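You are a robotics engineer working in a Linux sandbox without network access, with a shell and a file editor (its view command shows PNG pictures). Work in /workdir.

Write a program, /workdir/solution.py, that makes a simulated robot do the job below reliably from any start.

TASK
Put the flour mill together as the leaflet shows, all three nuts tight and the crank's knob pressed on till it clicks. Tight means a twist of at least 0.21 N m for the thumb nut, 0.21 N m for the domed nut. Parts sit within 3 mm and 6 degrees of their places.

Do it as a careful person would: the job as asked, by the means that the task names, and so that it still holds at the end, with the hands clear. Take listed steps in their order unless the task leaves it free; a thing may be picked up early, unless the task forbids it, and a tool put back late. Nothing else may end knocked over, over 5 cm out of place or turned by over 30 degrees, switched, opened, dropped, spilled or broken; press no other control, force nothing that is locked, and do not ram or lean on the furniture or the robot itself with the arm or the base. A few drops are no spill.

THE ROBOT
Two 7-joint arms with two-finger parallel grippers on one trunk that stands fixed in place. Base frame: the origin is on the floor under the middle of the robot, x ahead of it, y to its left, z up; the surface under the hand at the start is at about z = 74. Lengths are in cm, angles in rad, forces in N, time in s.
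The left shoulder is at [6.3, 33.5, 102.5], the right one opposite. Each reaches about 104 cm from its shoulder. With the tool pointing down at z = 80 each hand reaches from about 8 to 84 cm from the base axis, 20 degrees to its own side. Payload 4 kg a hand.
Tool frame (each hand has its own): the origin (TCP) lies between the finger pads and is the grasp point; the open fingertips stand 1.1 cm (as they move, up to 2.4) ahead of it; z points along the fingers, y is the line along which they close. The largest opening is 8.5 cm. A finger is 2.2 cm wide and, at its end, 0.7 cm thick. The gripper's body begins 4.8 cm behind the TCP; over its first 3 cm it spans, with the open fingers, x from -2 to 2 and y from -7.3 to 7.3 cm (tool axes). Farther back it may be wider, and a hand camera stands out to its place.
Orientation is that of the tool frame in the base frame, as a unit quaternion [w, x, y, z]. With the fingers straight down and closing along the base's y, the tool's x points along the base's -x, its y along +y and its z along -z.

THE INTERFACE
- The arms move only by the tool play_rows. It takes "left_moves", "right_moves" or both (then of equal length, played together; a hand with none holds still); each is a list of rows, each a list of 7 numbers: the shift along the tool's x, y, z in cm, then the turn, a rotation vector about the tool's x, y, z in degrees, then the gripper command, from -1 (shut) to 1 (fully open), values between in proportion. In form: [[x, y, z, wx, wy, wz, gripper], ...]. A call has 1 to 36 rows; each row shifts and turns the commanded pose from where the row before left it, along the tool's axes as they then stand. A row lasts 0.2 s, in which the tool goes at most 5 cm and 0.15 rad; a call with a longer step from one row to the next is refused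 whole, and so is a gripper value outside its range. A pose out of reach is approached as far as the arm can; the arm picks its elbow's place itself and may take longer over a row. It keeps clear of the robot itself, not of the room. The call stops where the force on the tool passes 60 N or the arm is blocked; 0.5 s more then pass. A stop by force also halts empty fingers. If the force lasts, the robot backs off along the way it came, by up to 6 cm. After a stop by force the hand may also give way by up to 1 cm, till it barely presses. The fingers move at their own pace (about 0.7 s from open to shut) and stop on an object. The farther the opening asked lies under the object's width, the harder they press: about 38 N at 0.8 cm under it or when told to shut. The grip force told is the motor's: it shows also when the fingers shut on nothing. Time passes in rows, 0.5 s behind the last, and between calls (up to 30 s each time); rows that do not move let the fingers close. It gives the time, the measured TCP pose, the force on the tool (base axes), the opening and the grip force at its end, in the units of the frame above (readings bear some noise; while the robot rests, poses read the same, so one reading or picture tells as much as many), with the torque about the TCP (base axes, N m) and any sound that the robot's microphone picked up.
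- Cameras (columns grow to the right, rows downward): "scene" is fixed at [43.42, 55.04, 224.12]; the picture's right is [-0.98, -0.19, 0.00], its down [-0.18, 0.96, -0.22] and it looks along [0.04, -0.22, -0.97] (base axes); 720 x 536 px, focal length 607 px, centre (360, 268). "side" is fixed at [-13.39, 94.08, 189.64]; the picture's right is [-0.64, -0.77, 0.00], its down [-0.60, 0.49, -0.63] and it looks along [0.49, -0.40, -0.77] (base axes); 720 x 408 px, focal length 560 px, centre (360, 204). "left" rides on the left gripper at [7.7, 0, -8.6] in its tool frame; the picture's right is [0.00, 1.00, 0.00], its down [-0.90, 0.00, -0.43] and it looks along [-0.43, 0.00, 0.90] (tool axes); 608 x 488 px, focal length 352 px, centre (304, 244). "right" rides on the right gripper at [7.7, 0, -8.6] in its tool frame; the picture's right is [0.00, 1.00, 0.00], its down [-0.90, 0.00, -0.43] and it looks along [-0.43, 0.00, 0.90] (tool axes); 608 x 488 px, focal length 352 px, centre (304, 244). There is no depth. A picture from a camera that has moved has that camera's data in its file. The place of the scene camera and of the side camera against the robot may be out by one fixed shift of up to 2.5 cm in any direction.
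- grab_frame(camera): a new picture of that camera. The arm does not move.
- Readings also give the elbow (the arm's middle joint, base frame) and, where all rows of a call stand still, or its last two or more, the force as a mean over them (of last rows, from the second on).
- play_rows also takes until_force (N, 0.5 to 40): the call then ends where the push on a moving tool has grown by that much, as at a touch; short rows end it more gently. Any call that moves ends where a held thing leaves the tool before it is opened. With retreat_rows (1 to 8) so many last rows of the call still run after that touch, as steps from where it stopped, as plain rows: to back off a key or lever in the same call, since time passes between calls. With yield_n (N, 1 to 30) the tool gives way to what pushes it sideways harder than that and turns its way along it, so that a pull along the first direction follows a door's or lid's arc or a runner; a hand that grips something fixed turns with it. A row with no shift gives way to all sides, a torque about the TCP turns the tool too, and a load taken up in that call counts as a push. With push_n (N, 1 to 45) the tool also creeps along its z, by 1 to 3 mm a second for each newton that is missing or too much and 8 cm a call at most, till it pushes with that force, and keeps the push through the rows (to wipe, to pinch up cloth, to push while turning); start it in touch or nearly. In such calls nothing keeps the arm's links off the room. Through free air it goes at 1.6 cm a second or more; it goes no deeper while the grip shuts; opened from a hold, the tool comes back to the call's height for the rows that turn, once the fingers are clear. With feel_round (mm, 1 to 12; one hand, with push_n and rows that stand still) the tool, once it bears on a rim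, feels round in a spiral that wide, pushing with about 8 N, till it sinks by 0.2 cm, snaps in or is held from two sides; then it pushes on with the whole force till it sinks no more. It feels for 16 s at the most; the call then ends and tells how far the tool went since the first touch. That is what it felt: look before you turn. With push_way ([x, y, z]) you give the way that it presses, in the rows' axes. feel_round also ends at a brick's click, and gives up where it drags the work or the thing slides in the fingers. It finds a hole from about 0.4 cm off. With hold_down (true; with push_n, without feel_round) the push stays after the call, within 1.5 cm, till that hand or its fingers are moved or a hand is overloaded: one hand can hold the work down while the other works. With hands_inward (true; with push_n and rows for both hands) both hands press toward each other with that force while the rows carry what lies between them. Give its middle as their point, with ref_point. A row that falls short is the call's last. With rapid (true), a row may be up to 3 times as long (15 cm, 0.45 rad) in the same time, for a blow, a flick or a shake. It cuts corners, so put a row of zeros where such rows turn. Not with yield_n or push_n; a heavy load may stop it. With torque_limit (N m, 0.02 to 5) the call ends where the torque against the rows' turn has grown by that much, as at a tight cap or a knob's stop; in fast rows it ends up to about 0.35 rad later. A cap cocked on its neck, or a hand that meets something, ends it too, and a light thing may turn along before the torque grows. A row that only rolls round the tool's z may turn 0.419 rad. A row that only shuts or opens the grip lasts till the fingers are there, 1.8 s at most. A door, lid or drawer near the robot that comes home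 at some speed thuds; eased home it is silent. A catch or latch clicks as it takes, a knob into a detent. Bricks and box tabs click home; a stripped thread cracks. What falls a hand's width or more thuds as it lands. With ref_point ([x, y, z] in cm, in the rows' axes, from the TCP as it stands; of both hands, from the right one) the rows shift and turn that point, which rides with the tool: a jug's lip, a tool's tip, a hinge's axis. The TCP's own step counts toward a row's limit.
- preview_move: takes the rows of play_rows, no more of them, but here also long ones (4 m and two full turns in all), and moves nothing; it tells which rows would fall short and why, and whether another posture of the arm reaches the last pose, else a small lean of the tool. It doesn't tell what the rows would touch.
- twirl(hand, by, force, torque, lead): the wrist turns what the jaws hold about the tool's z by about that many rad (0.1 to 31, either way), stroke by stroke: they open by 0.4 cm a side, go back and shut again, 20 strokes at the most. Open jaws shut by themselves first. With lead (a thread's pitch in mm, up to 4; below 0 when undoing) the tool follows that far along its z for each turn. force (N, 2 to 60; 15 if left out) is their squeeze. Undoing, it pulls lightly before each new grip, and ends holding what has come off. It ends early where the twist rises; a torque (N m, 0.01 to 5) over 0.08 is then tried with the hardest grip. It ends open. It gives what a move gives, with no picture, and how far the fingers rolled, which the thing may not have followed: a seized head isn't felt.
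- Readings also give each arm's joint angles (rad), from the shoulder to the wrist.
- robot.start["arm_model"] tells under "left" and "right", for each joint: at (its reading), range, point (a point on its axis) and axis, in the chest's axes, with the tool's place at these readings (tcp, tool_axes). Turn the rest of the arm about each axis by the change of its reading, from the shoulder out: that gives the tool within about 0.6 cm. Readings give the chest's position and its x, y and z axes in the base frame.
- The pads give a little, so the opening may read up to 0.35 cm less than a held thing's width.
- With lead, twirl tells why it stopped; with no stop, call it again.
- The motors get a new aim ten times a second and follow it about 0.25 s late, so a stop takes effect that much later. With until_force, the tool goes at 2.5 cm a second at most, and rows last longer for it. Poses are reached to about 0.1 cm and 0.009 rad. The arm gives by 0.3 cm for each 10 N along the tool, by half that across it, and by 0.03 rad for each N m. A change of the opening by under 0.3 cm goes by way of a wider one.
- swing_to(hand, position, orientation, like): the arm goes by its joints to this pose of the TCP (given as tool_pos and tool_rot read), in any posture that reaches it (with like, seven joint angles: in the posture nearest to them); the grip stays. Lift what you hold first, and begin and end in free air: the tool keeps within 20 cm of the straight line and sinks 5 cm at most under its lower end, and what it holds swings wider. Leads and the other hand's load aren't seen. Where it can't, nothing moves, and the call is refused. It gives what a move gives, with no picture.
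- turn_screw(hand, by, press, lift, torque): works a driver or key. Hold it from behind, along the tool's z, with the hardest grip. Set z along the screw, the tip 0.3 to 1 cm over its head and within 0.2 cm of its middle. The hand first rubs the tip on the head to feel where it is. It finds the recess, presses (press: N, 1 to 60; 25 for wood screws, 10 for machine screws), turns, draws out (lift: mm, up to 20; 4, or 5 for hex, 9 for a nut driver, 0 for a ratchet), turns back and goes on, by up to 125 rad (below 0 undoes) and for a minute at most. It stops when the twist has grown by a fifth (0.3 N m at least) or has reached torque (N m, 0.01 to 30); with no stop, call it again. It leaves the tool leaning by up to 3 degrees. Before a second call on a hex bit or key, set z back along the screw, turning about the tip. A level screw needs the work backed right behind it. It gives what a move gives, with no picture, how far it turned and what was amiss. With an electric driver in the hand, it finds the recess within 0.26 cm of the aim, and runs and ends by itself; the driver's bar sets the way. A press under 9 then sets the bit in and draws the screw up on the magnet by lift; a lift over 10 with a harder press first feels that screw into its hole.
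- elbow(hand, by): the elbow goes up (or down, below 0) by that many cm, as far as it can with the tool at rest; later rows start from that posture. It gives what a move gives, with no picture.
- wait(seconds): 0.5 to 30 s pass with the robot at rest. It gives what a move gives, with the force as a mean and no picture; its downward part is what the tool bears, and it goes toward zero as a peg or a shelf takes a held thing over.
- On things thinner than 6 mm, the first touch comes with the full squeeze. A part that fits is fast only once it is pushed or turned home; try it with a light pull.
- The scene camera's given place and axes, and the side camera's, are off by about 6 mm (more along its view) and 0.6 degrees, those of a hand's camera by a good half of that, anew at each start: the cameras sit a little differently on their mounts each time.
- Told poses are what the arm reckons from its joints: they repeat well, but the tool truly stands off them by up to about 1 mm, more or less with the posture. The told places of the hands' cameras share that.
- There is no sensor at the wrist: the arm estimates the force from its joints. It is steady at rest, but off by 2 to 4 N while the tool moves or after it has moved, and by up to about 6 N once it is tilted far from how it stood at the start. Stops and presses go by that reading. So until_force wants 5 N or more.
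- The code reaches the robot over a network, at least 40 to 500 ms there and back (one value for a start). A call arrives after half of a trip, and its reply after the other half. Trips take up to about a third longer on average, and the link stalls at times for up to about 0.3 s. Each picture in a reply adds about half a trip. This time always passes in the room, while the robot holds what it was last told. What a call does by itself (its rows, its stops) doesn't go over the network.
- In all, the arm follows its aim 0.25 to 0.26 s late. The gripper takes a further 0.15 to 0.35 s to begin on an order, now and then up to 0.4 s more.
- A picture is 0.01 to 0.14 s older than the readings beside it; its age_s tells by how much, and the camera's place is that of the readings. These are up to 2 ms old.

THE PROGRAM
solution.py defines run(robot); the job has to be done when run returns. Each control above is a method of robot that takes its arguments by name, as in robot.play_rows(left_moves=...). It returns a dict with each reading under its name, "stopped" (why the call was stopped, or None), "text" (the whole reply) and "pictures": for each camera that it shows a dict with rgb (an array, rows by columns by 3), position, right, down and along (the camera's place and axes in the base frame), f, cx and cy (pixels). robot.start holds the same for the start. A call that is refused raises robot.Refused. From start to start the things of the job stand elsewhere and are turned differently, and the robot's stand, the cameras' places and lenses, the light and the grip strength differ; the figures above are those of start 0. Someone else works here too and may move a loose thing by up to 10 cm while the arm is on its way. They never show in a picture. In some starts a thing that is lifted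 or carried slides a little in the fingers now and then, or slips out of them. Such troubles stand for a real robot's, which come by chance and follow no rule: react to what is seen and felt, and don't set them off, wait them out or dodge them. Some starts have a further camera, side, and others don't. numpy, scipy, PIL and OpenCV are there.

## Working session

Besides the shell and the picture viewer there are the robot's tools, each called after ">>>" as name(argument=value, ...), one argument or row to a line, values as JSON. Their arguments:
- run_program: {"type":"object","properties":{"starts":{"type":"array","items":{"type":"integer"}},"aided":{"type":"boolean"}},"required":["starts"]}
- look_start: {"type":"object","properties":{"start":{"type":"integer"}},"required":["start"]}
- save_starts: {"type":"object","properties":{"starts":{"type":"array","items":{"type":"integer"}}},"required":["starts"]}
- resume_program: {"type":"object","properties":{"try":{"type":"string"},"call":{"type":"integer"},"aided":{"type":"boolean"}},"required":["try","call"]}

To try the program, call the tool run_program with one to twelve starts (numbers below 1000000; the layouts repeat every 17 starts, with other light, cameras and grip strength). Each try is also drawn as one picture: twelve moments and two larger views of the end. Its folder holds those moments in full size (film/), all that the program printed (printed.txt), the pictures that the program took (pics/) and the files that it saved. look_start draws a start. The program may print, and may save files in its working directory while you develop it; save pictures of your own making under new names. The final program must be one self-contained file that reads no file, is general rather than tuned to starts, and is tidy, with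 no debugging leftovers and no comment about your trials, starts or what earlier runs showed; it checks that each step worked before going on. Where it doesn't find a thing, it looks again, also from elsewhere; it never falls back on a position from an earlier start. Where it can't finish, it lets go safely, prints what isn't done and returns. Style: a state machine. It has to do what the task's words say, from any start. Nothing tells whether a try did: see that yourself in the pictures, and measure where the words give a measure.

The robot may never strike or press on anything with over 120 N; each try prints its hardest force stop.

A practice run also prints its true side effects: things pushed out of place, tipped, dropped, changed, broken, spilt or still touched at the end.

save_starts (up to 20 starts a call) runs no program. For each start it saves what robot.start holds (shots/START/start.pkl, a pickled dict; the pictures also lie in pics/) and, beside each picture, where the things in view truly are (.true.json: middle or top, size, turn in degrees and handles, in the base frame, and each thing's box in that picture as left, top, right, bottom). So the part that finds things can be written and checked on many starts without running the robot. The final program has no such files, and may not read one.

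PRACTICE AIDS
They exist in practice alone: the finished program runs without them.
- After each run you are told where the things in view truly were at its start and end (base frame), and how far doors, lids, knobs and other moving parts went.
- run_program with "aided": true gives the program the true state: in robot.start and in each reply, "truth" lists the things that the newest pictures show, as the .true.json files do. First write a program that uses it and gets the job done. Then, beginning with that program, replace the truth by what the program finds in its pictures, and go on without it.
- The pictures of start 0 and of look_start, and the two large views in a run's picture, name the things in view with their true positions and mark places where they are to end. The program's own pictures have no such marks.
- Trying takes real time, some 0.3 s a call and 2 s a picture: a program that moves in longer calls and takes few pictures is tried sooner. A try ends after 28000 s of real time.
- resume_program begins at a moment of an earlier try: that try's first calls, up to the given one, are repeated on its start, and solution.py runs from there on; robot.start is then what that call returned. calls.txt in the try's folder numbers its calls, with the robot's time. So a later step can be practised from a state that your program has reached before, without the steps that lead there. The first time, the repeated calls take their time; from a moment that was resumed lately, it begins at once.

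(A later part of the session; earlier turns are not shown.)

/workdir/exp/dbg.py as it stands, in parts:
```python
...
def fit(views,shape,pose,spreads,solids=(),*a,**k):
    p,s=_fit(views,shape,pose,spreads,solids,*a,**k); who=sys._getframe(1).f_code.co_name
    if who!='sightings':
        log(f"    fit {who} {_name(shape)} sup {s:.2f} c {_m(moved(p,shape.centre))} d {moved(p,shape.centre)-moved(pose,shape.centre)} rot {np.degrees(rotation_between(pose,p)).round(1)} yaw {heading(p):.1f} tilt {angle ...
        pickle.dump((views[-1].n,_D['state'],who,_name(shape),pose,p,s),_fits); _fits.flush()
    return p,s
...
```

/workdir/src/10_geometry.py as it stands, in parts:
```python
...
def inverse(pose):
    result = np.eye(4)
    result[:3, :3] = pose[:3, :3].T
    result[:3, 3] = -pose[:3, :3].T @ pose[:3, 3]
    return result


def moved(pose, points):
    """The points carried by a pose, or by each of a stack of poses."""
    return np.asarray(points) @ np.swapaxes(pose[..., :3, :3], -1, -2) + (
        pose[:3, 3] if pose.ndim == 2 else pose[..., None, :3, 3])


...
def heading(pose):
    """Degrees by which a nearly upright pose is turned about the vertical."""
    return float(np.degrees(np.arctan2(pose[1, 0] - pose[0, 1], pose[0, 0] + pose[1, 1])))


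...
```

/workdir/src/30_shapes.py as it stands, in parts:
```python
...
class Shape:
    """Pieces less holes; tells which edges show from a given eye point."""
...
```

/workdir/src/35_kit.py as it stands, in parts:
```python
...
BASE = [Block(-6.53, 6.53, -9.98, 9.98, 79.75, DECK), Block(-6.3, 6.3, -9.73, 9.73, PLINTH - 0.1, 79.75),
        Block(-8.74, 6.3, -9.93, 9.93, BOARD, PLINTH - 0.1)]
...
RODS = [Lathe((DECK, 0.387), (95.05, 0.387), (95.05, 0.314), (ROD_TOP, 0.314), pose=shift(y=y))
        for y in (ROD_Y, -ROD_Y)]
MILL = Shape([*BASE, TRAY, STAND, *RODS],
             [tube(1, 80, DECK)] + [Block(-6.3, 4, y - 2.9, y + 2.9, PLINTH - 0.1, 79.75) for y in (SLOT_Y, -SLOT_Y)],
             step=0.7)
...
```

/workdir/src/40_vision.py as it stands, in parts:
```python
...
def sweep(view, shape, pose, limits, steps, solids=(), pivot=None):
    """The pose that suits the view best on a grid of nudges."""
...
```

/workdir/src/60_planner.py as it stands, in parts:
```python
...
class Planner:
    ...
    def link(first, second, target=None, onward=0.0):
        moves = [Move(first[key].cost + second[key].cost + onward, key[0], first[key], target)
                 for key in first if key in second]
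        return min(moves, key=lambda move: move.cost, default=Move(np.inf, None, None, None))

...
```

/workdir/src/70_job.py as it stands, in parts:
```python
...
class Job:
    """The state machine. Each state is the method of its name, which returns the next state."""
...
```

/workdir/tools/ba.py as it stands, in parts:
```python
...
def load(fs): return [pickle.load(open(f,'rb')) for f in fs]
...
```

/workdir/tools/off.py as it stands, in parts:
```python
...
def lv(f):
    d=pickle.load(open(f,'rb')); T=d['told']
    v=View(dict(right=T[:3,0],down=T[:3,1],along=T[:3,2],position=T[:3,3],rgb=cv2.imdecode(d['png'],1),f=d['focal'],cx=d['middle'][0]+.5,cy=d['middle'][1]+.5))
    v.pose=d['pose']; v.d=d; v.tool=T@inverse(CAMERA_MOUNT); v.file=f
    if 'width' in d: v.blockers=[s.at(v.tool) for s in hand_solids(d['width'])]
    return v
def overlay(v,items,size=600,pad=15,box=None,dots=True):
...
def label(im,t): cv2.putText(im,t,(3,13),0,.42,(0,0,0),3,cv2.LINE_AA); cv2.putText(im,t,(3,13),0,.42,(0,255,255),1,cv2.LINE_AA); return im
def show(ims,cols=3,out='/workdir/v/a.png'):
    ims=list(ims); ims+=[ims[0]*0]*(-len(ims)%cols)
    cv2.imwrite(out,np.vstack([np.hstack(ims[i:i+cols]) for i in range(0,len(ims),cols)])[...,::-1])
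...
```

>>> run_program(
  starts=[1,5,4],
  aided=true,
)

```text
start 1: the program ran to its end; ended at 161 s after 71 calls; force stops 0; side effects: mill drawer1 is still touched; picture: runs/007_start1/film.png
truly, at the start (base frame, cm): flour drawer middle [53.6, 49.7, 76.9], turned -90.0 degrees; flour drawer middle [53.6, 58.9, 76.9], turned -90.0 degrees; bronze bearing middle [55.7, -15.7, 75.2], turned 177.0 degrees; spindle middle [56.0, 15.3, 84.8], turned -90.0 degrees; lower millstone middle [54.4, 77.6, 75.7], turned 62.0 degrees; feed worm middle [47.0, 77.9, 75.5], turned 125.0 degrees; upper millstone middle [47.5, 69.0, 76.0], turned -90.0 degrees; stone case middle [37.5, 74.1, 77.9], turned -14.0 degrees; hopper middle [39.5, 50.5, 78.7], turned -90.0 degrees; black pillar middle [56.0, 8.0, 81.1], turned -90.0 degrees; black pillar middle [56.0, 1.2, 81.1], turned -90.0 degrees; bridge bar middle [36.7, 4.5, 76.5], turned -90.0 degrees; white bush middle [51.4, -10.2, 76.7], turned -52.0 degrees; crank middle [62.4, 36.8, 75.8], turned 89.0 degrees; thumb nut middle [46.0, 18.9, 75.9], turned -161.0 degrees; thumb nut middle [60.2, -2.5, 75.9], turned 75.0 degrees
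truly, at the end (base frame, cm): flour drawer middle [53.6, 49.7, 76.9], turned -90.0 degrees; flour drawer middle [53.6, 58.8, 83.0], turned -90.0 degrees; bronze bearing middle [55.7, -15.7, 75.2], turned 177.0 degrees; spindle middle [56.0, 15.3, 84.8], turned -90.0 degrees; lower millstone middle [54.4, 77.6, 75.7], turned 62.0 degrees; feed worm middle [47.0, 77.9, 75.5], turned 125.0 degrees; upper millstone middle [47.5, 69.0, 76.0], turned -90.0 degrees; stone case middle [37.5, 74.1, 77.9], turned -14.0 degrees; hopper middle [39.5, 50.5, 78.7], turned -90.0 degrees; black pillar middle [56.0, 8.0, 81.1], turned -90.0 degrees; black pillar middle [56.0, 1.2, 81.1], turned -90.0 degrees; bridge bar middle [36.7, 4.5, 76.5], turned -90.0 degrees; white bush middle [51.4, -10.2, 76.7], turned -52.0 degrees; crank middle [62.4, 36.8, 75.8], turned 89.0 degrees; thumb nut middle [46.0, 18.9, 75.9], turned -161.0 degrees; thumb nut middle [60.2, -2.5, 75.9], turned 75.0 degrees
carry drawer: the left arm has no clear way

start 5: the program ran to its end; ended at 266 s after 105 calls; force stops 0; side effects: mill drawer1 is still touched; picture: runs/007_start5/film.png
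truly, at the start (base frame, cm): flour drawer middle [63.6, 39.7, 76.9], turned -90.0 degrees; flour drawer middle [63.6, 48.9, 76.9], turned -90.0 degrees; bronze bearing middle [75.3, -16.8, 75.2], turned 52.0 degrees; spindle middle [66.0, 5.3, 84.8], turned -90.0 degrees; lower millstone middle [49.7, 68.0, 75.6], turned 15.0 degrees; feed worm middle [66.0, 69.0, 75.5], turned -145.0 degrees; upper millstone middle [57.8, 63.8, 76.0], turned 36.0 degrees; stone case middle [49.5, 51.5, 77.9], turned -90.0 degrees; hopper middle [49.5, 40.5, 78.7], turned -90.0 degrees; black pillar middle [66.0, -2.0, 81.1], turned -90.0 degrees; black pillar middle [66.0, -8.8, 81.1], turned -90.0 degrees; bridge bar middle [46.7, -5.5, 76.5], turned -90.0 degrees; white bush middle [59.3, -13.0, 76.7], turned -113.0 degrees; crank middle [53.2, 0.6, 77.8], turned -90.0 degrees; thumb nut middle [75.8, 17.3, 74.7], turned 110.0 degrees; thumb nut middle [43.1, 21.4, 75.9], turned 167.0 degrees
truly, at the end (base frame, cm): flour drawer middle [61.4, 27.6, 77.9], turned -92.0 degrees; flour drawer middle [63.6, 48.9, 83.0], turned -90.0 degrees; bronze bearing middle [75.3, -16.8, 75.2], turned 52.0 degrees; spindle middle [66.0, 5.3, 84.8], turned -90.0 degrees; lower millstone middle [49.7, 68.0, 75.6], turned 16.0 degrees; feed worm middle [66.0, 69.0, 75.5], turned -145.0 degrees; upper millstone middle [57.8, 63.8, 76.0], turned 36.0 degrees; stone case middle [49.5, 51.5, 77.9], turned -90.0 degrees; hopper middle [49.5, 40.5, 78.7], turned -90.0 degrees; black pillar middle [66.0, -2.0, 81.1], turned -90.0 degrees; black pillar middle [66.0, -8.8, 81.1], turned -90.0 degrees; bridge bar middle [46.7, -5.5, 76.5], turned -90.0 degrees; white bush middle [59.3, -13.0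, 76.7], turned -114.0 degrees; crank middle [53.2, 0.6, 77.8], turned -90.0 degrees; thumb nut middle [75.8, 17.3, 74.7], turned 110.0 degrees; thumb nut middle [43.1, 21.4, 75.9], turned 167.0 degrees
carry drawer: the left arm has no clear way

start 4: the program ran to its end; ended at 152 s after 71 calls; force stops 0; side effects: mill drawer0 is still touched; picture: runs/007_start4/film.png
truly, at the start (base frame, cm): flour drawer middle [58.6, 39.7, 76.9], turned -90.0 degrees; flour drawer middle [58.6, 48.9, 76.9], turned -90.0 degrees; bronze bearing middle [55.2, -26.0, 75.2], turned 36.0 degrees; spindle middle [61.0, 5.3, 84.8], turned -90.0 degrees; lower millstone middle [61.0, 68.9, 74.9], turned -142.0 degrees; feed worm middle [37.2, 63.0, 76.7], turned -23.0 degrees; upper millstone middle [49.6, 67.2, 75.7], turned 79.0 degrees; stone case middle [44.5, 51.5, 77.9], turned -90.0 degrees; hopper middle [44.5, 40.5, 78.7], turned -90.0 degrees; black pillar middle [61.0, -2.0, 81.1], turned -90.0 degrees; black pillar middle [61.0, -8.8, 81.1], turned -90.0 degrees; bridge bar middle [41.7, -5.5, 76.5], turned -90.0 degrees; white bush middle [49.5, -11.7, 76.7], turned -109.0 degrees; crank middle [69.6, -5.1, 76.4], turned -133.0 degrees; thumb nut middle [38.5, 11.1, 75.9], turned 110.0 degrees; thumb nut middle [65.5, -19.0, 75.9], turned -32.0 degrees
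truly, at the end (base frame, cm): flour drawer middle [58.5, 39.7, 83.0], turned -90.0 degrees; flour drawer middle [58.6, 48.9, 76.9], turned -90.0 degrees; bronze bearing middle [55.2, -26.0, 75.2], turned 36.0 degrees; spindle middle [61.0, 5.3, 84.8], turned -90.0 degrees; lower millstone middle [61.0, 68.9, 74.9], turned -142.0 degrees; feed worm middle [37.2, 63.0, 76.7], turned -23.0 degrees; upper millstone middle [49.6, 67.2, 75.7], turned 79.0 degrees; stone case middle [44.5, 51.5, 77.9], turned -90.0 degrees; hopper middle [44.5, 40.5, 78.7], turned -90.0 degrees; black pillar middle [61.0, -2.0, 81.1], turned -90.0 degrees; black pillar middle [61.0, -8.8, 81.1], turned -90.0 degrees; bridge bar middle [41.7, -5.5, 76.5], turned -90.0 degrees; white bush middle [49.5, -11.7, 76.7], turned -109.0 degrees; crank middle [69.6, -5.1, 76.4], turned -133.0 degrees; thumb nut middle [38.5, 11.1, 75.9], turned 110.0 degrees; thumb nut middle [65.5, -19.0, 75.9], turned -32.0 degrees
carry drawer: the hand has no room to put it there
```

```bash
cd /workdir; grep -v "swing\|found" runs/007_start5/log.txt | tail -n +18 | cut -c1-210; tail -22 runs/007_start4/log.txt | cut -c1-210
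```

```text
  look v17 call 59
  look v18 call 61
  look v19 call 63
    fit <genexpr> SPINDLE sup 0.57 c [  2.73 -17.21  84.78] d [ 0.02 -0.04  0.01] rot [ 0.2 -0.   0.6] yaw 0.5 tilt 0.2
    fit <genexpr> SPINDLE sup 0.57 c [  2.73 -17.21  84.78] d [ 0.02 -0.04  0.01] rot [  0.2  -0.1 -20.2] yaw 1.8 tilt 0.2
    fit <genexpr> SPINDLE sup 0.45 c [  2.72 -17.21  84.78] d [ 0.01 -0.04  0.  ] rot [ 0.1 -0.1  4.4] yaw 49.4 tilt 0.1
    fit <genexpr> SPINDLE sup 0.57 c [  2.73 -17.21  84.78] d [ 0.02 -0.04  0.  ] rot [ 0.  -0.2 21. ] yaw 89.0 tilt 0.2
CHOOSE  cpu 42
APPROACH drawer cpu 42
  #65 169s l play_1  [-28.24  38.51 111.98] F [1 0 0] w 6.44   {"left joints allow a turn about the tool's z of": [2.443, -4.014]}
  look v20 call 68 TRUE [ 0.33 17.22 76.9 ] yaw -90.0 tilt 0 z [75.2, 78.7] TRUE [ 0.33 26.42 76.9 ] yaw -90.0 tilt 0 z [75.2, 78.7]
    fit measure DRAWER sup 0.70 c [ 0.24 17.2  76.95] d [ 0.   -0.04  0.  ] rot [ 0.  -0.  -0.2] yaw -0.1 tilt 0.0
    fit measure DRAWER sup 0.70 c [ 0.24 17.2  76.95] d [ 0.   -0.04  0.  ] rot [ 0.  -0.  -0.2] yaw -0.1 tilt 0.0
    move left cost 4.0 fam (0, 0, 0, 1.15) w 5.6 spin 0 open 6.4 -> None
PICK drawer cpu 43
  #69 177s l play_2  [-1.96 17.29 83.31] F [1 1 0] w 6.44   {"left joints allow a turn about the tool's z of": [3.665, -3.84]}
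  #70 180s l play_11 {'until_force': 8} [-2.16 17.13 78.1 ] F [0 0 0] w 6.44   {"left joints allow a turn about the tool's z of": [3.665, -3.84]}
  #71 181s l play_2  [-2.03 17.25 78.14] F [ 0  1 -1] w 6.44   {"left joints allow a turn about the tool's z of": [3.665, -3.84]}
  #72 182s l play_2  [-2.03 17.22 78.16] F [0 1 0] w 6.44   {"left joints allow a turn about the tool's z of": [3.665, -3.84]}
  #73 184s l play_1  [-1.99 17.21 78.24] F [0 1 2] w 5.64   {"left joints allow a turn about the tool's z of": [3.665, -3.84]}
  #74 187s l play_7  [-2.03 17.19 84.17] F [ 0  1 -1] w 5.64 part [ 0.2  17.17 81.13]  {"left joints allow a turn about the tool's z of": [3.665, -3.84]}
  look v21 call 75 TRUE [ 0.23 17.12 82.9 ] yaw -90.0 tilt 0 z [81.1, 84.6] TRUE [ 0.33 26.42 76.9 ] yaw -90.0 tilt 0 z [75.2, 78.7]
    fit inspect_load DRAWER sup 0.40 c [ 0.21 17.08 82.78] d [ 0.02 -0.03  0.  ] rot [ 0.   0.  -0.1] yaw -0.2 tilt 0.3
    fit inspect_load DRAWER sup 0.66 c [ 0.29 17.12 82.98] d [0.02 0.01 0.03] rot [ 0.2 -0.4  0.1] yaw 0.1 tilt 0.5
CARRY drawer cpu 43
  look v22 call 79 TRUE [-14.86  -1.78  79.3 ] yaw -90.0 tilt 0 z [77.5, 81.1] TRUE [ 0.33 26.42 76.9 ] yaw -90.0 tilt 0 z [75.2, 78.7]
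    fit inspect_load DRAWER sup 0.69 c [-14.8   -1.78  79.43] d [ 0.02 -0.    0.  ] rot [ 0.  0. -0.] yaw 0.1 tilt 0.2
    fit inspect_load DRAWER sup 0.70 c [-14.8   -1.78  79.43] d [ 0.02 -0.    0.01] rot [ 0.   0.2 -0. ] yaw 0.1 tilt 0.3
INSERT drawer cpu 44
  #80 199s l play_5  [-16.15   4.68  79.23] F [ 0  1 -2] w 5.64 part [-13.81   4.67  76.37]  {"left joints allow a turn about the tool's z of": [4.189, -4.014]}
  #81 201s l play_3  [-15.05   4.74  79.32] F [0 1 0] w 5.64 part [-12.72   4.7   76.45]  {"left joints allow a turn about the tool's z of": [4.189, -4.014]}
  #82 202s l play_1  [-15.18   4.68  79.23] F [0 0 0] w 5.64 part [-12.83   4.67  76.37]  {"left joints allow a turn about the tool's z of": [4.189, -4.014]}
  #83 203s l play_1  [-15.16   4.68  79.25] F [0 0 0] w 5.64 part [-12.81   4.67  76.39]  {"left joints allow a turn about the tool's z of": [4.189, -4.014]}
  #84 207s l play_17 {'until_force': 6.0} [-10.91   4.77  79.21] F [0 0 0] w 5.64 part [-8.56  4.76 76.35]  {"left joints allow a turn about the tool's z of": [4.014, -3.84]}
  #85 208s l play_2  [-10.88   4.73  79.16] F [0 1 2] w 5.64 part [-8.53  4.72 76.31]  {"left joints allow a turn about the tool's z of": [4.014, -3.84]}
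  #86 210s l play_8 {'until_force': 6.0} [-10.21   4.76  79.17] F [-1  0  4] w 5.64 part [-7.86  4.75 76.32] stopped in row 5 (left hand): the force on the tool changed by as much as was asked; the commanded po
  #87 230s l play_3 {'push_n': 10, 'feel_round': 3} [-7.45  5.3  79.72] F [-11   1   0] w 5.64 part [-5.04  5.24 76.91]  {"left joints allow a turn about the tool's z of": [4.014, -3.84], 'the left tool went si
  #88 232s l play_7 {'until_force': 6.0} [-7.47  5.25 79.74] F [ 0  0 -2] w 5.64 part [-5.06  5.21 76.93] stopped in row 5 (left hand): the force on the tool changed by as much as was asked; the commanded pose 
SHUT drawer cpu 44
  #89 234s l play_1  [-7.49  5.4  79.91] F [0 1 0] w 6.57 part [-5.08  5.42 77.11]  {"left joints allow a turn about the tool's z of": [4.014, -3.84]}
  #90 236s l play_4  [-12.95   5.38  79.97] F [0 0 0] w 6.57   {"left joints allow a turn about the tool's z of": [4.189, -4.014]}
  #91 238s l play_1  [-12.94   5.35  79.96] F [0 0 0] w 0.0   {"left joints allow a turn about the tool's z of": [4.189, -4.014]}
  #92 239s l play_2  [-12.66   5.29  79.83] F [1 1 0] w 0.0   {"left joints allow a turn about the tool's z of": [4.189, -4.014]}
  #93 246s l play_36 {'until_force': 6.0} [-8.81  5.21 79.81] F [-1  1  0] w 0.0  stopped in row 30 (left hand): the force on the tool changed by as much as was asked; the commanded pose now lies on the row's l
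  #94 248s l play_5  [-10.86   5.22  85.84] F [1 1 1] w 0.0   {"left joints allow a turn about the tool's z of": [4.189, -3.84]}
CHECK drawer cpu 44
  look v23 call 95 TRUE [-1.86  5.12 77.9 ] yaw -92.0 tilt 0 z [76.2, 79.7] TRUE [ 0.33 26.42 76.9 ] yaw -90.0 tilt 0 z [75.2, 78.7]
    fit check DRAWER sup 0.04 c [-2.39  4.69 77.95] d [-0.04 -0.01  0.  ] rot [0.  0.  0.1] yaw 0.1 tilt 0.0
CHOOSE drawer cpu 44
APPROACH drawer cpu 44
  #98 255s l play_1  [-2.23 26.44 84.37] F [-1  0  2] w 7.8   {"left joints allow a turn about the tool's z of": [3.491, -4.189]}
  look v24 call 99 TRUE [-1.86  5.12 77.9 ] yaw -92.0 tilt 0 z [76.2, 79.7] TRUE [ 0.33 26.42 76.9 ] yaw -90.0 tilt 0 z [75.2, 78.7]
    fit measure DRAWER sup 0.72 c [ 0.25 26.41 76.95] d [ 0.01 -0.01  0.  ] rot [-0. -0. -0.] yaw 0.1 tilt 0.0
    fit measure DRAWER sup 0.72 c [ 0.25 26.41 76.95] d [ 0.01 -0.01  0.  ] rot [-0. -0. -0.] yaw 0.1 tilt 0.0
    move left cost 1.2 fam (0, 0, 15, 1.15) w 5.6 spin 0 open 7.8 -> None
PICK drawer cpu 45
  #100 257s l play_2  [-2.27 26.37 83.29] F [0 0 1] w 7.8   {"left joints allow a turn about the tool's z of": [3.665, -4.189]}
  #101 260s l play_10 {'until_force': 8} [-2.28 26.37 78.34] F [0 1 1] w 7.8   {"left joints allow a turn about the tool's z of": [3.665, -4.363]}
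  #102 261s l play_2  [-2.28 26.38 78.39] F [0 1 0] w 7.8   {"left joints allow a turn about the tool's z of": [3.665, -4.363]}
  #103 263s l play_1  [-2.26 26.39 78.42] F [0 1 0] w 5.64   {"left joints allow a turn about the tool's z of": [3.665, -4.363]}
  #104 266s l play_7  [-2.22 26.38 84.49] F [0 1 0] w 5.64 part [ 0.29 26.39 81.27]  {"left joints allow a turn about the tool's z of": [3.491, -4.189]}
  look v25 call 105 TRUE [-1.86  5.12 77.9 ] yaw -92.0 tilt 0 z [76.2, 79.7] TRUE [ 0.33 26.42 83.  ] yaw -90.0 tilt 0 z [81.3, 84.7]
    fit inspect_load DRAWER sup 0.61 c [ 0.28 26.39 82.99] d [-0.02 -0.02  0.  ] rot [-0.  -0.   0.1] yaw 0.1 tilt 0.1
    fit inspect_load DRAWER sup 0.59 c [ 0.36 26.39 83.14] d [ 0.06 -0.02  0.07] rot [ 0.1 -0.2  0. ] yaw -0.0 tilt 0.2
CARRY drawer cpu 45
!! SETBACK carry drawer the left arm has no clear way
RECOVER drawer cpu 47
  #59 136s r swing  [-23.23 -60.54 111.98] F [ 0  2 -2] w 8.52   
  #60 137s l play_1  [-23.13  38.45 112.02] F [ 1 -2  0] w 6.43   {"left joints allow a turn about the tool's z of": [2.443, -4.014]}
  #61 139s l swing  [-9.31 31.21 98.51] F [ 0 -2  1] w 6.43   
  #62 141s l swing  [-2.03 17.12 84.11] F [1 1 0] w 6.43   
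  look v20 call 63 TRUE [ 0.43 17.14 76.9 ] yaw -90.0 tilt 0 z [75.2, 78.7] TRUE [ 0.43 26.34 76.9 ] yaw -90.0 tilt 0 z [75.2, 78.7]
    fit measure DRAWER sup 0.72 c [ 0.27 17.18 76.95] d [0.04 0.   0.  ] rot [-0.  -0.  -0.1] yaw -0.0 tilt 0.0
    fit measure DRAWER sup 0.72 c [ 0.27 17.18 76.95] d [-0.06  0.    0.  ] rot [ 0.  -0.  -0.1] yaw -0.0 tilt 0.0
    move left cost 4.2 fam (0, 0, 0, 1.15) w 5.6 spin 0 open 6.4 -> None
PICK drawer cpu 50
  #64 142s l play_2  [-2.05 17.21 83.21] F [0 0 2] w 6.43   {"left joints allow a turn about the tool's z of": [3.665, -4.014]}
  #65 145s l play_11 {'until_force': 8} [-2.04 17.26 78.15] F [ 0 -1  1] w 6.43   {"left joints allow a turn about the tool's z of": [3.84, -4.014]}
  #66 146s l play_2  [-2.09 17.15 78.14] F [ 0 -1  0] w 6.43   {"left joints allow a turn about the tool's z of": [3.665, -4.014]}
  #67 147s l play_2  [-1.98 17.16 78.15] F [ 0 -1  2] w 6.43   {"left joints allow a turn about the tool's z of": [3.665, -4.014]}
  #68 148s l play_2  [-2.02 17.18 78.17] F [-1 -1  2] w 6.43   {"left joints allow a turn about the tool's z of": [3.665, -4.014]}
  #69 150s l play_1  [-2.   17.18 78.2 ] F [-1  0  3] w 5.64   {"left joints allow a turn about the tool's z of": [3.665, -4.014]}
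  #70 152s l play_7  [-2.   17.17 84.26] F [ 1  1 -1] w 5.64 part [ 0.28 17.15 81.26]  {"left joints allow a turn about the tool's z of": [3.665, -4.014]}
  look v21 call 71 TRUE [ 0.33 17.14 83.  ] yaw -90.0 tilt 0 z [81.2, 84.7] TRUE [ 0.43 26.34 76.9 ] yaw -90.0 tilt 0 z [75.2, 78.7]
    fit inspect_load DRAWER sup 0.65 c [ 0.27 17.16 83.  ] d [ 0.04 -0.    0.  ] rot [-0.   0.   0.2] yaw 0.1 tilt 0.2
    fit inspect_load DRAWER sup 0.72 c [ 0.23 17.16 82.99] d [ 0.   -0.   -0.01] rot [-0.1 -0.6  0.2] yaw 0.2 tilt 0.7
CARRY drawer cpu 50
!! SETBACK carry drawer the hand has no room to put it there
RECOVER drawer cpu 50
```

```bash
cd /workdir && grep -A22 "^# 8[678] " runs/007_start5/full.txt | grep -v "^right\|chest\|elbow\|joint" | cut -c1-420; cat > tools/vw.py <<'E'
from off import *
r=glob.glob(f'runs/{int(sys.argv[1]):03d}_start{sys.argv[2]}')[0]; ims=[]
F=[]; f=open(r+'/fits.pkl','rb')
try:
    while 1: F.append(pickle.load(f))
except EOFError: pass
for a in sys.argv[3:]:
    n=int(re.match(r'\d+',a)[0]); v=lv(f'{r}/v{n:03d}.pkl'); it={x[3]+x[2]:(getattr(globals()[x[3]],'shape',globals()[x[3]]),x[5],()) for x in sorted(F,key=lambda x:x[6]) if x[0]==n}
    it=list(it.values())
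    if 'm' in a: it.append((MILL,v.d['mill'],()))
    ims.append(label(overlay(v,it,500,box=None if 'z' in a else (304,244,304),dots='n' not in a),f"{n} {v.d['tag']}"))
show(ims,min(3,len(ims)))
E
python tools/vw.py 7 5 22m 23m 23zn
```

```text
# 86 play_rows time_s: 210.0
left_tool_pos: [53.08, 27.27, 79.06]
left_tool_rot: [0.003, 1.0, -0.002, -0.003]
left_ft_force: [-1.3, 0.0, 3.7]
left_moment: [0.24, 0.19, -0.32]
left_gripper_width: 5.64
left_grip_force: 20.9
stopped in row 5 (left hand): the force on the tool changed by as much as was asked; the commanded pose now lies on the row's line, as far along as the tool got
# 87 play_rows time_s: 230.4
left_tool_pos: [55.84, 27.81, 79.61]
left_tool_rot: [0.001, 1.0, -0.014, 0.007]
left_ft_force: [-11.1, 0.8, -0.3]
left_mean force: [-6.95, 0.79, 0.86]
left_moment: [-0.11, -0.06, -0.72]
left_gripper_width: 5.64
left_grip_force: 20.9
the left tool went since the first touch: [0.55, 0.63, 0.53]
# 88 play_rows time_s: 232.4
left_tool_pos: [55.82, 27.76, 79.63]
left_tool_rot: [0.001, 1.0, -0.01, 0.007]
left_ft_force: [0.3, 0.0, -2.3]
left_moment: [-0.08, 0.28, -0.25]
left_gripper_width: 5.64
left_grip_force: 20.8
stopped in row 5 (left hand): the force on the tool changed by as much as was asked; the commanded pose now lies on the row's line, as far along as the tool got
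# 89 play_rows time_s: 234.1
left_tool_pos: [55.8, 27.91, 79.8]
```

View /workdir/v/a.png

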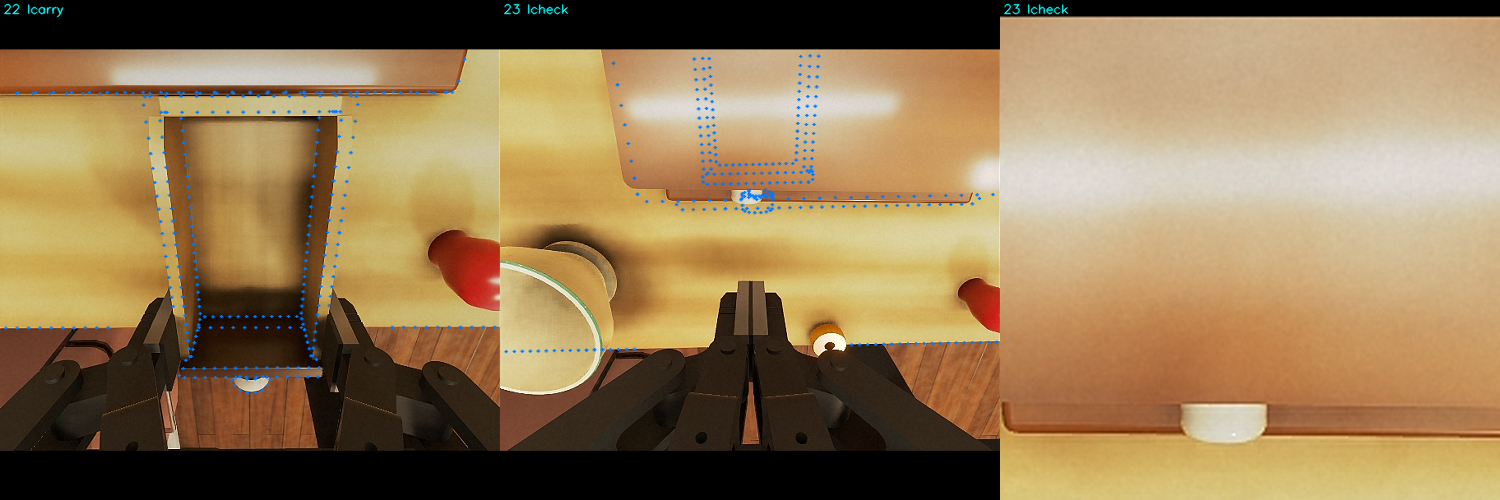

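```bash
cd /workdir
cat > tools/t3.py <<'E'
from off import *
import types
v=lv('runs/007_start5/v023.pkl'); m=v.d['mill']
B=Shape([*BASE,*RODS],MILL.holes,0.5)
for n in (22,23,24,25):
    v=lv(f'runs/007_start5/v{n:03d}.pkl')
    g=sweep(v,B,m,(1,1,0,0,0,4),(.1,.5),pivot=m); p,s=fit([v],B,g,(.2,.2,.01,.01,.01,1),pivot=m)
    print(n,s,(inverse(m)@p)[:3,3],heading(p),moved(inverse(p),[61.4,27.6,77.9]))
def job(r,s,f=-1):
    st=pickle.load(open(f'shots/{s%17}/start.pkl','rb')); S=pickle.load(open(sorted(glob.glob(r+'/s0*.pkl'))[f],'rb'))
    j=Job(types.SimpleNamespace(start=st)); j.mill=S['mill']; j.surveyed=True
    for p,a,b in zip(j.parts,S['poses'],S['fitted']): p.pose,p.fitted=a,b
    j.link.readings=S['read']; return j
j=job('runs/007_start1',1)
for p in j.parts: print(p.kind.name,moved(inverse(j.mill),p.centre).round(1),end='; ')
E
python tools/t3.py; tail -8 runs/007_start1/log.txt | cut -c1-150
```

```text
22 0.7881883558869459 [-0.038 -0.011  0.   ] 0.049006221145166826 [-1.821  5.134 77.9  ]
23 0.7186608153184788 [0.298 0.329 0.   ] -1.5281568973609188 [-2.288  4.732 77.9  ]
24 0.7524791769488939 [0.359 0.17  0.   ] -1.7407753601700615 [-2.372  4.88  77.9  ]
25 0.6937080852611304 [0.364 0.178 0.   ] -1.7929962503516488 [-2.381  4.87  77.9  ]
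drawer [ 0.2 26.4 77. ]; drawer [ 0.2 17.2 77. ]; bearing [  2.4 -48.1  75.2]; spindle [  2.7 -17.2  84.8]; lower millstone [ 1.1 45.1 75.8]; feed worm [-6.3 45.4 75.5]; upper millstone [-5.8 36.5 76. ]; stone case [-15.8  41.6  77.9]; hopper [-13.8  18.   78.7]; pillar [  2.7 -31.2  81.1]; pillar [  2.7 -24.4  81.1]; bridge bar [-16.5 -28.   76.6]; bush [ -1.9 -42.6  76.7]; thumb nut [  6.9 -34.9  75.9]; thumb nut [ -7.3 -13.6  75.9]; crank [ 9.2  4.3 75.8]; domed nut [ -4.5 -36.1  76.3]; knob [  9.  -26.1  76.1];   #69 159s l play_1  [-2.15 26.31 78.21] F [ 0  1 -1] w 5.64   {"left joints allow a turn about the tool's z of": [3.316, -4.363]}
  #70 161s l play_7  [-2.13 26.29 84.23] F [ 0  2 -1] w 5.64 part [ 0.22 26.3  81.22]  {"left joints allow a turn about the tool's z of": [3.316, -4.3
  look v21 call 71 TRUE [ 0.19 17.27 76.9 ] yaw -90.0 tilt 0 z [75.2, 78.7] TRUE [ 0.18 26.37 83.  ] yaw -90.0 tilt 0 z [81.2, 84.7]
    fit inspect_load DRAWER sup 0.63 c [ 0.22 26.31 82.98] d [-0.   -0.01  0.  ] rot [ 0.  -0.   0.2] yaw 0.2 tilt 0.2
    fit inspect_load DRAWER sup 0.62 c [ 0.27 26.32 83.04] d [-0.03 -0.01 -0.02] rot [ 0.  -0.1  0.3] yaw 0.3 tilt 0.3
CARRY drawer cpu 41
!! SETBACK carry drawer the left arm has no clear way
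RECOVER drawer cpu 43
```

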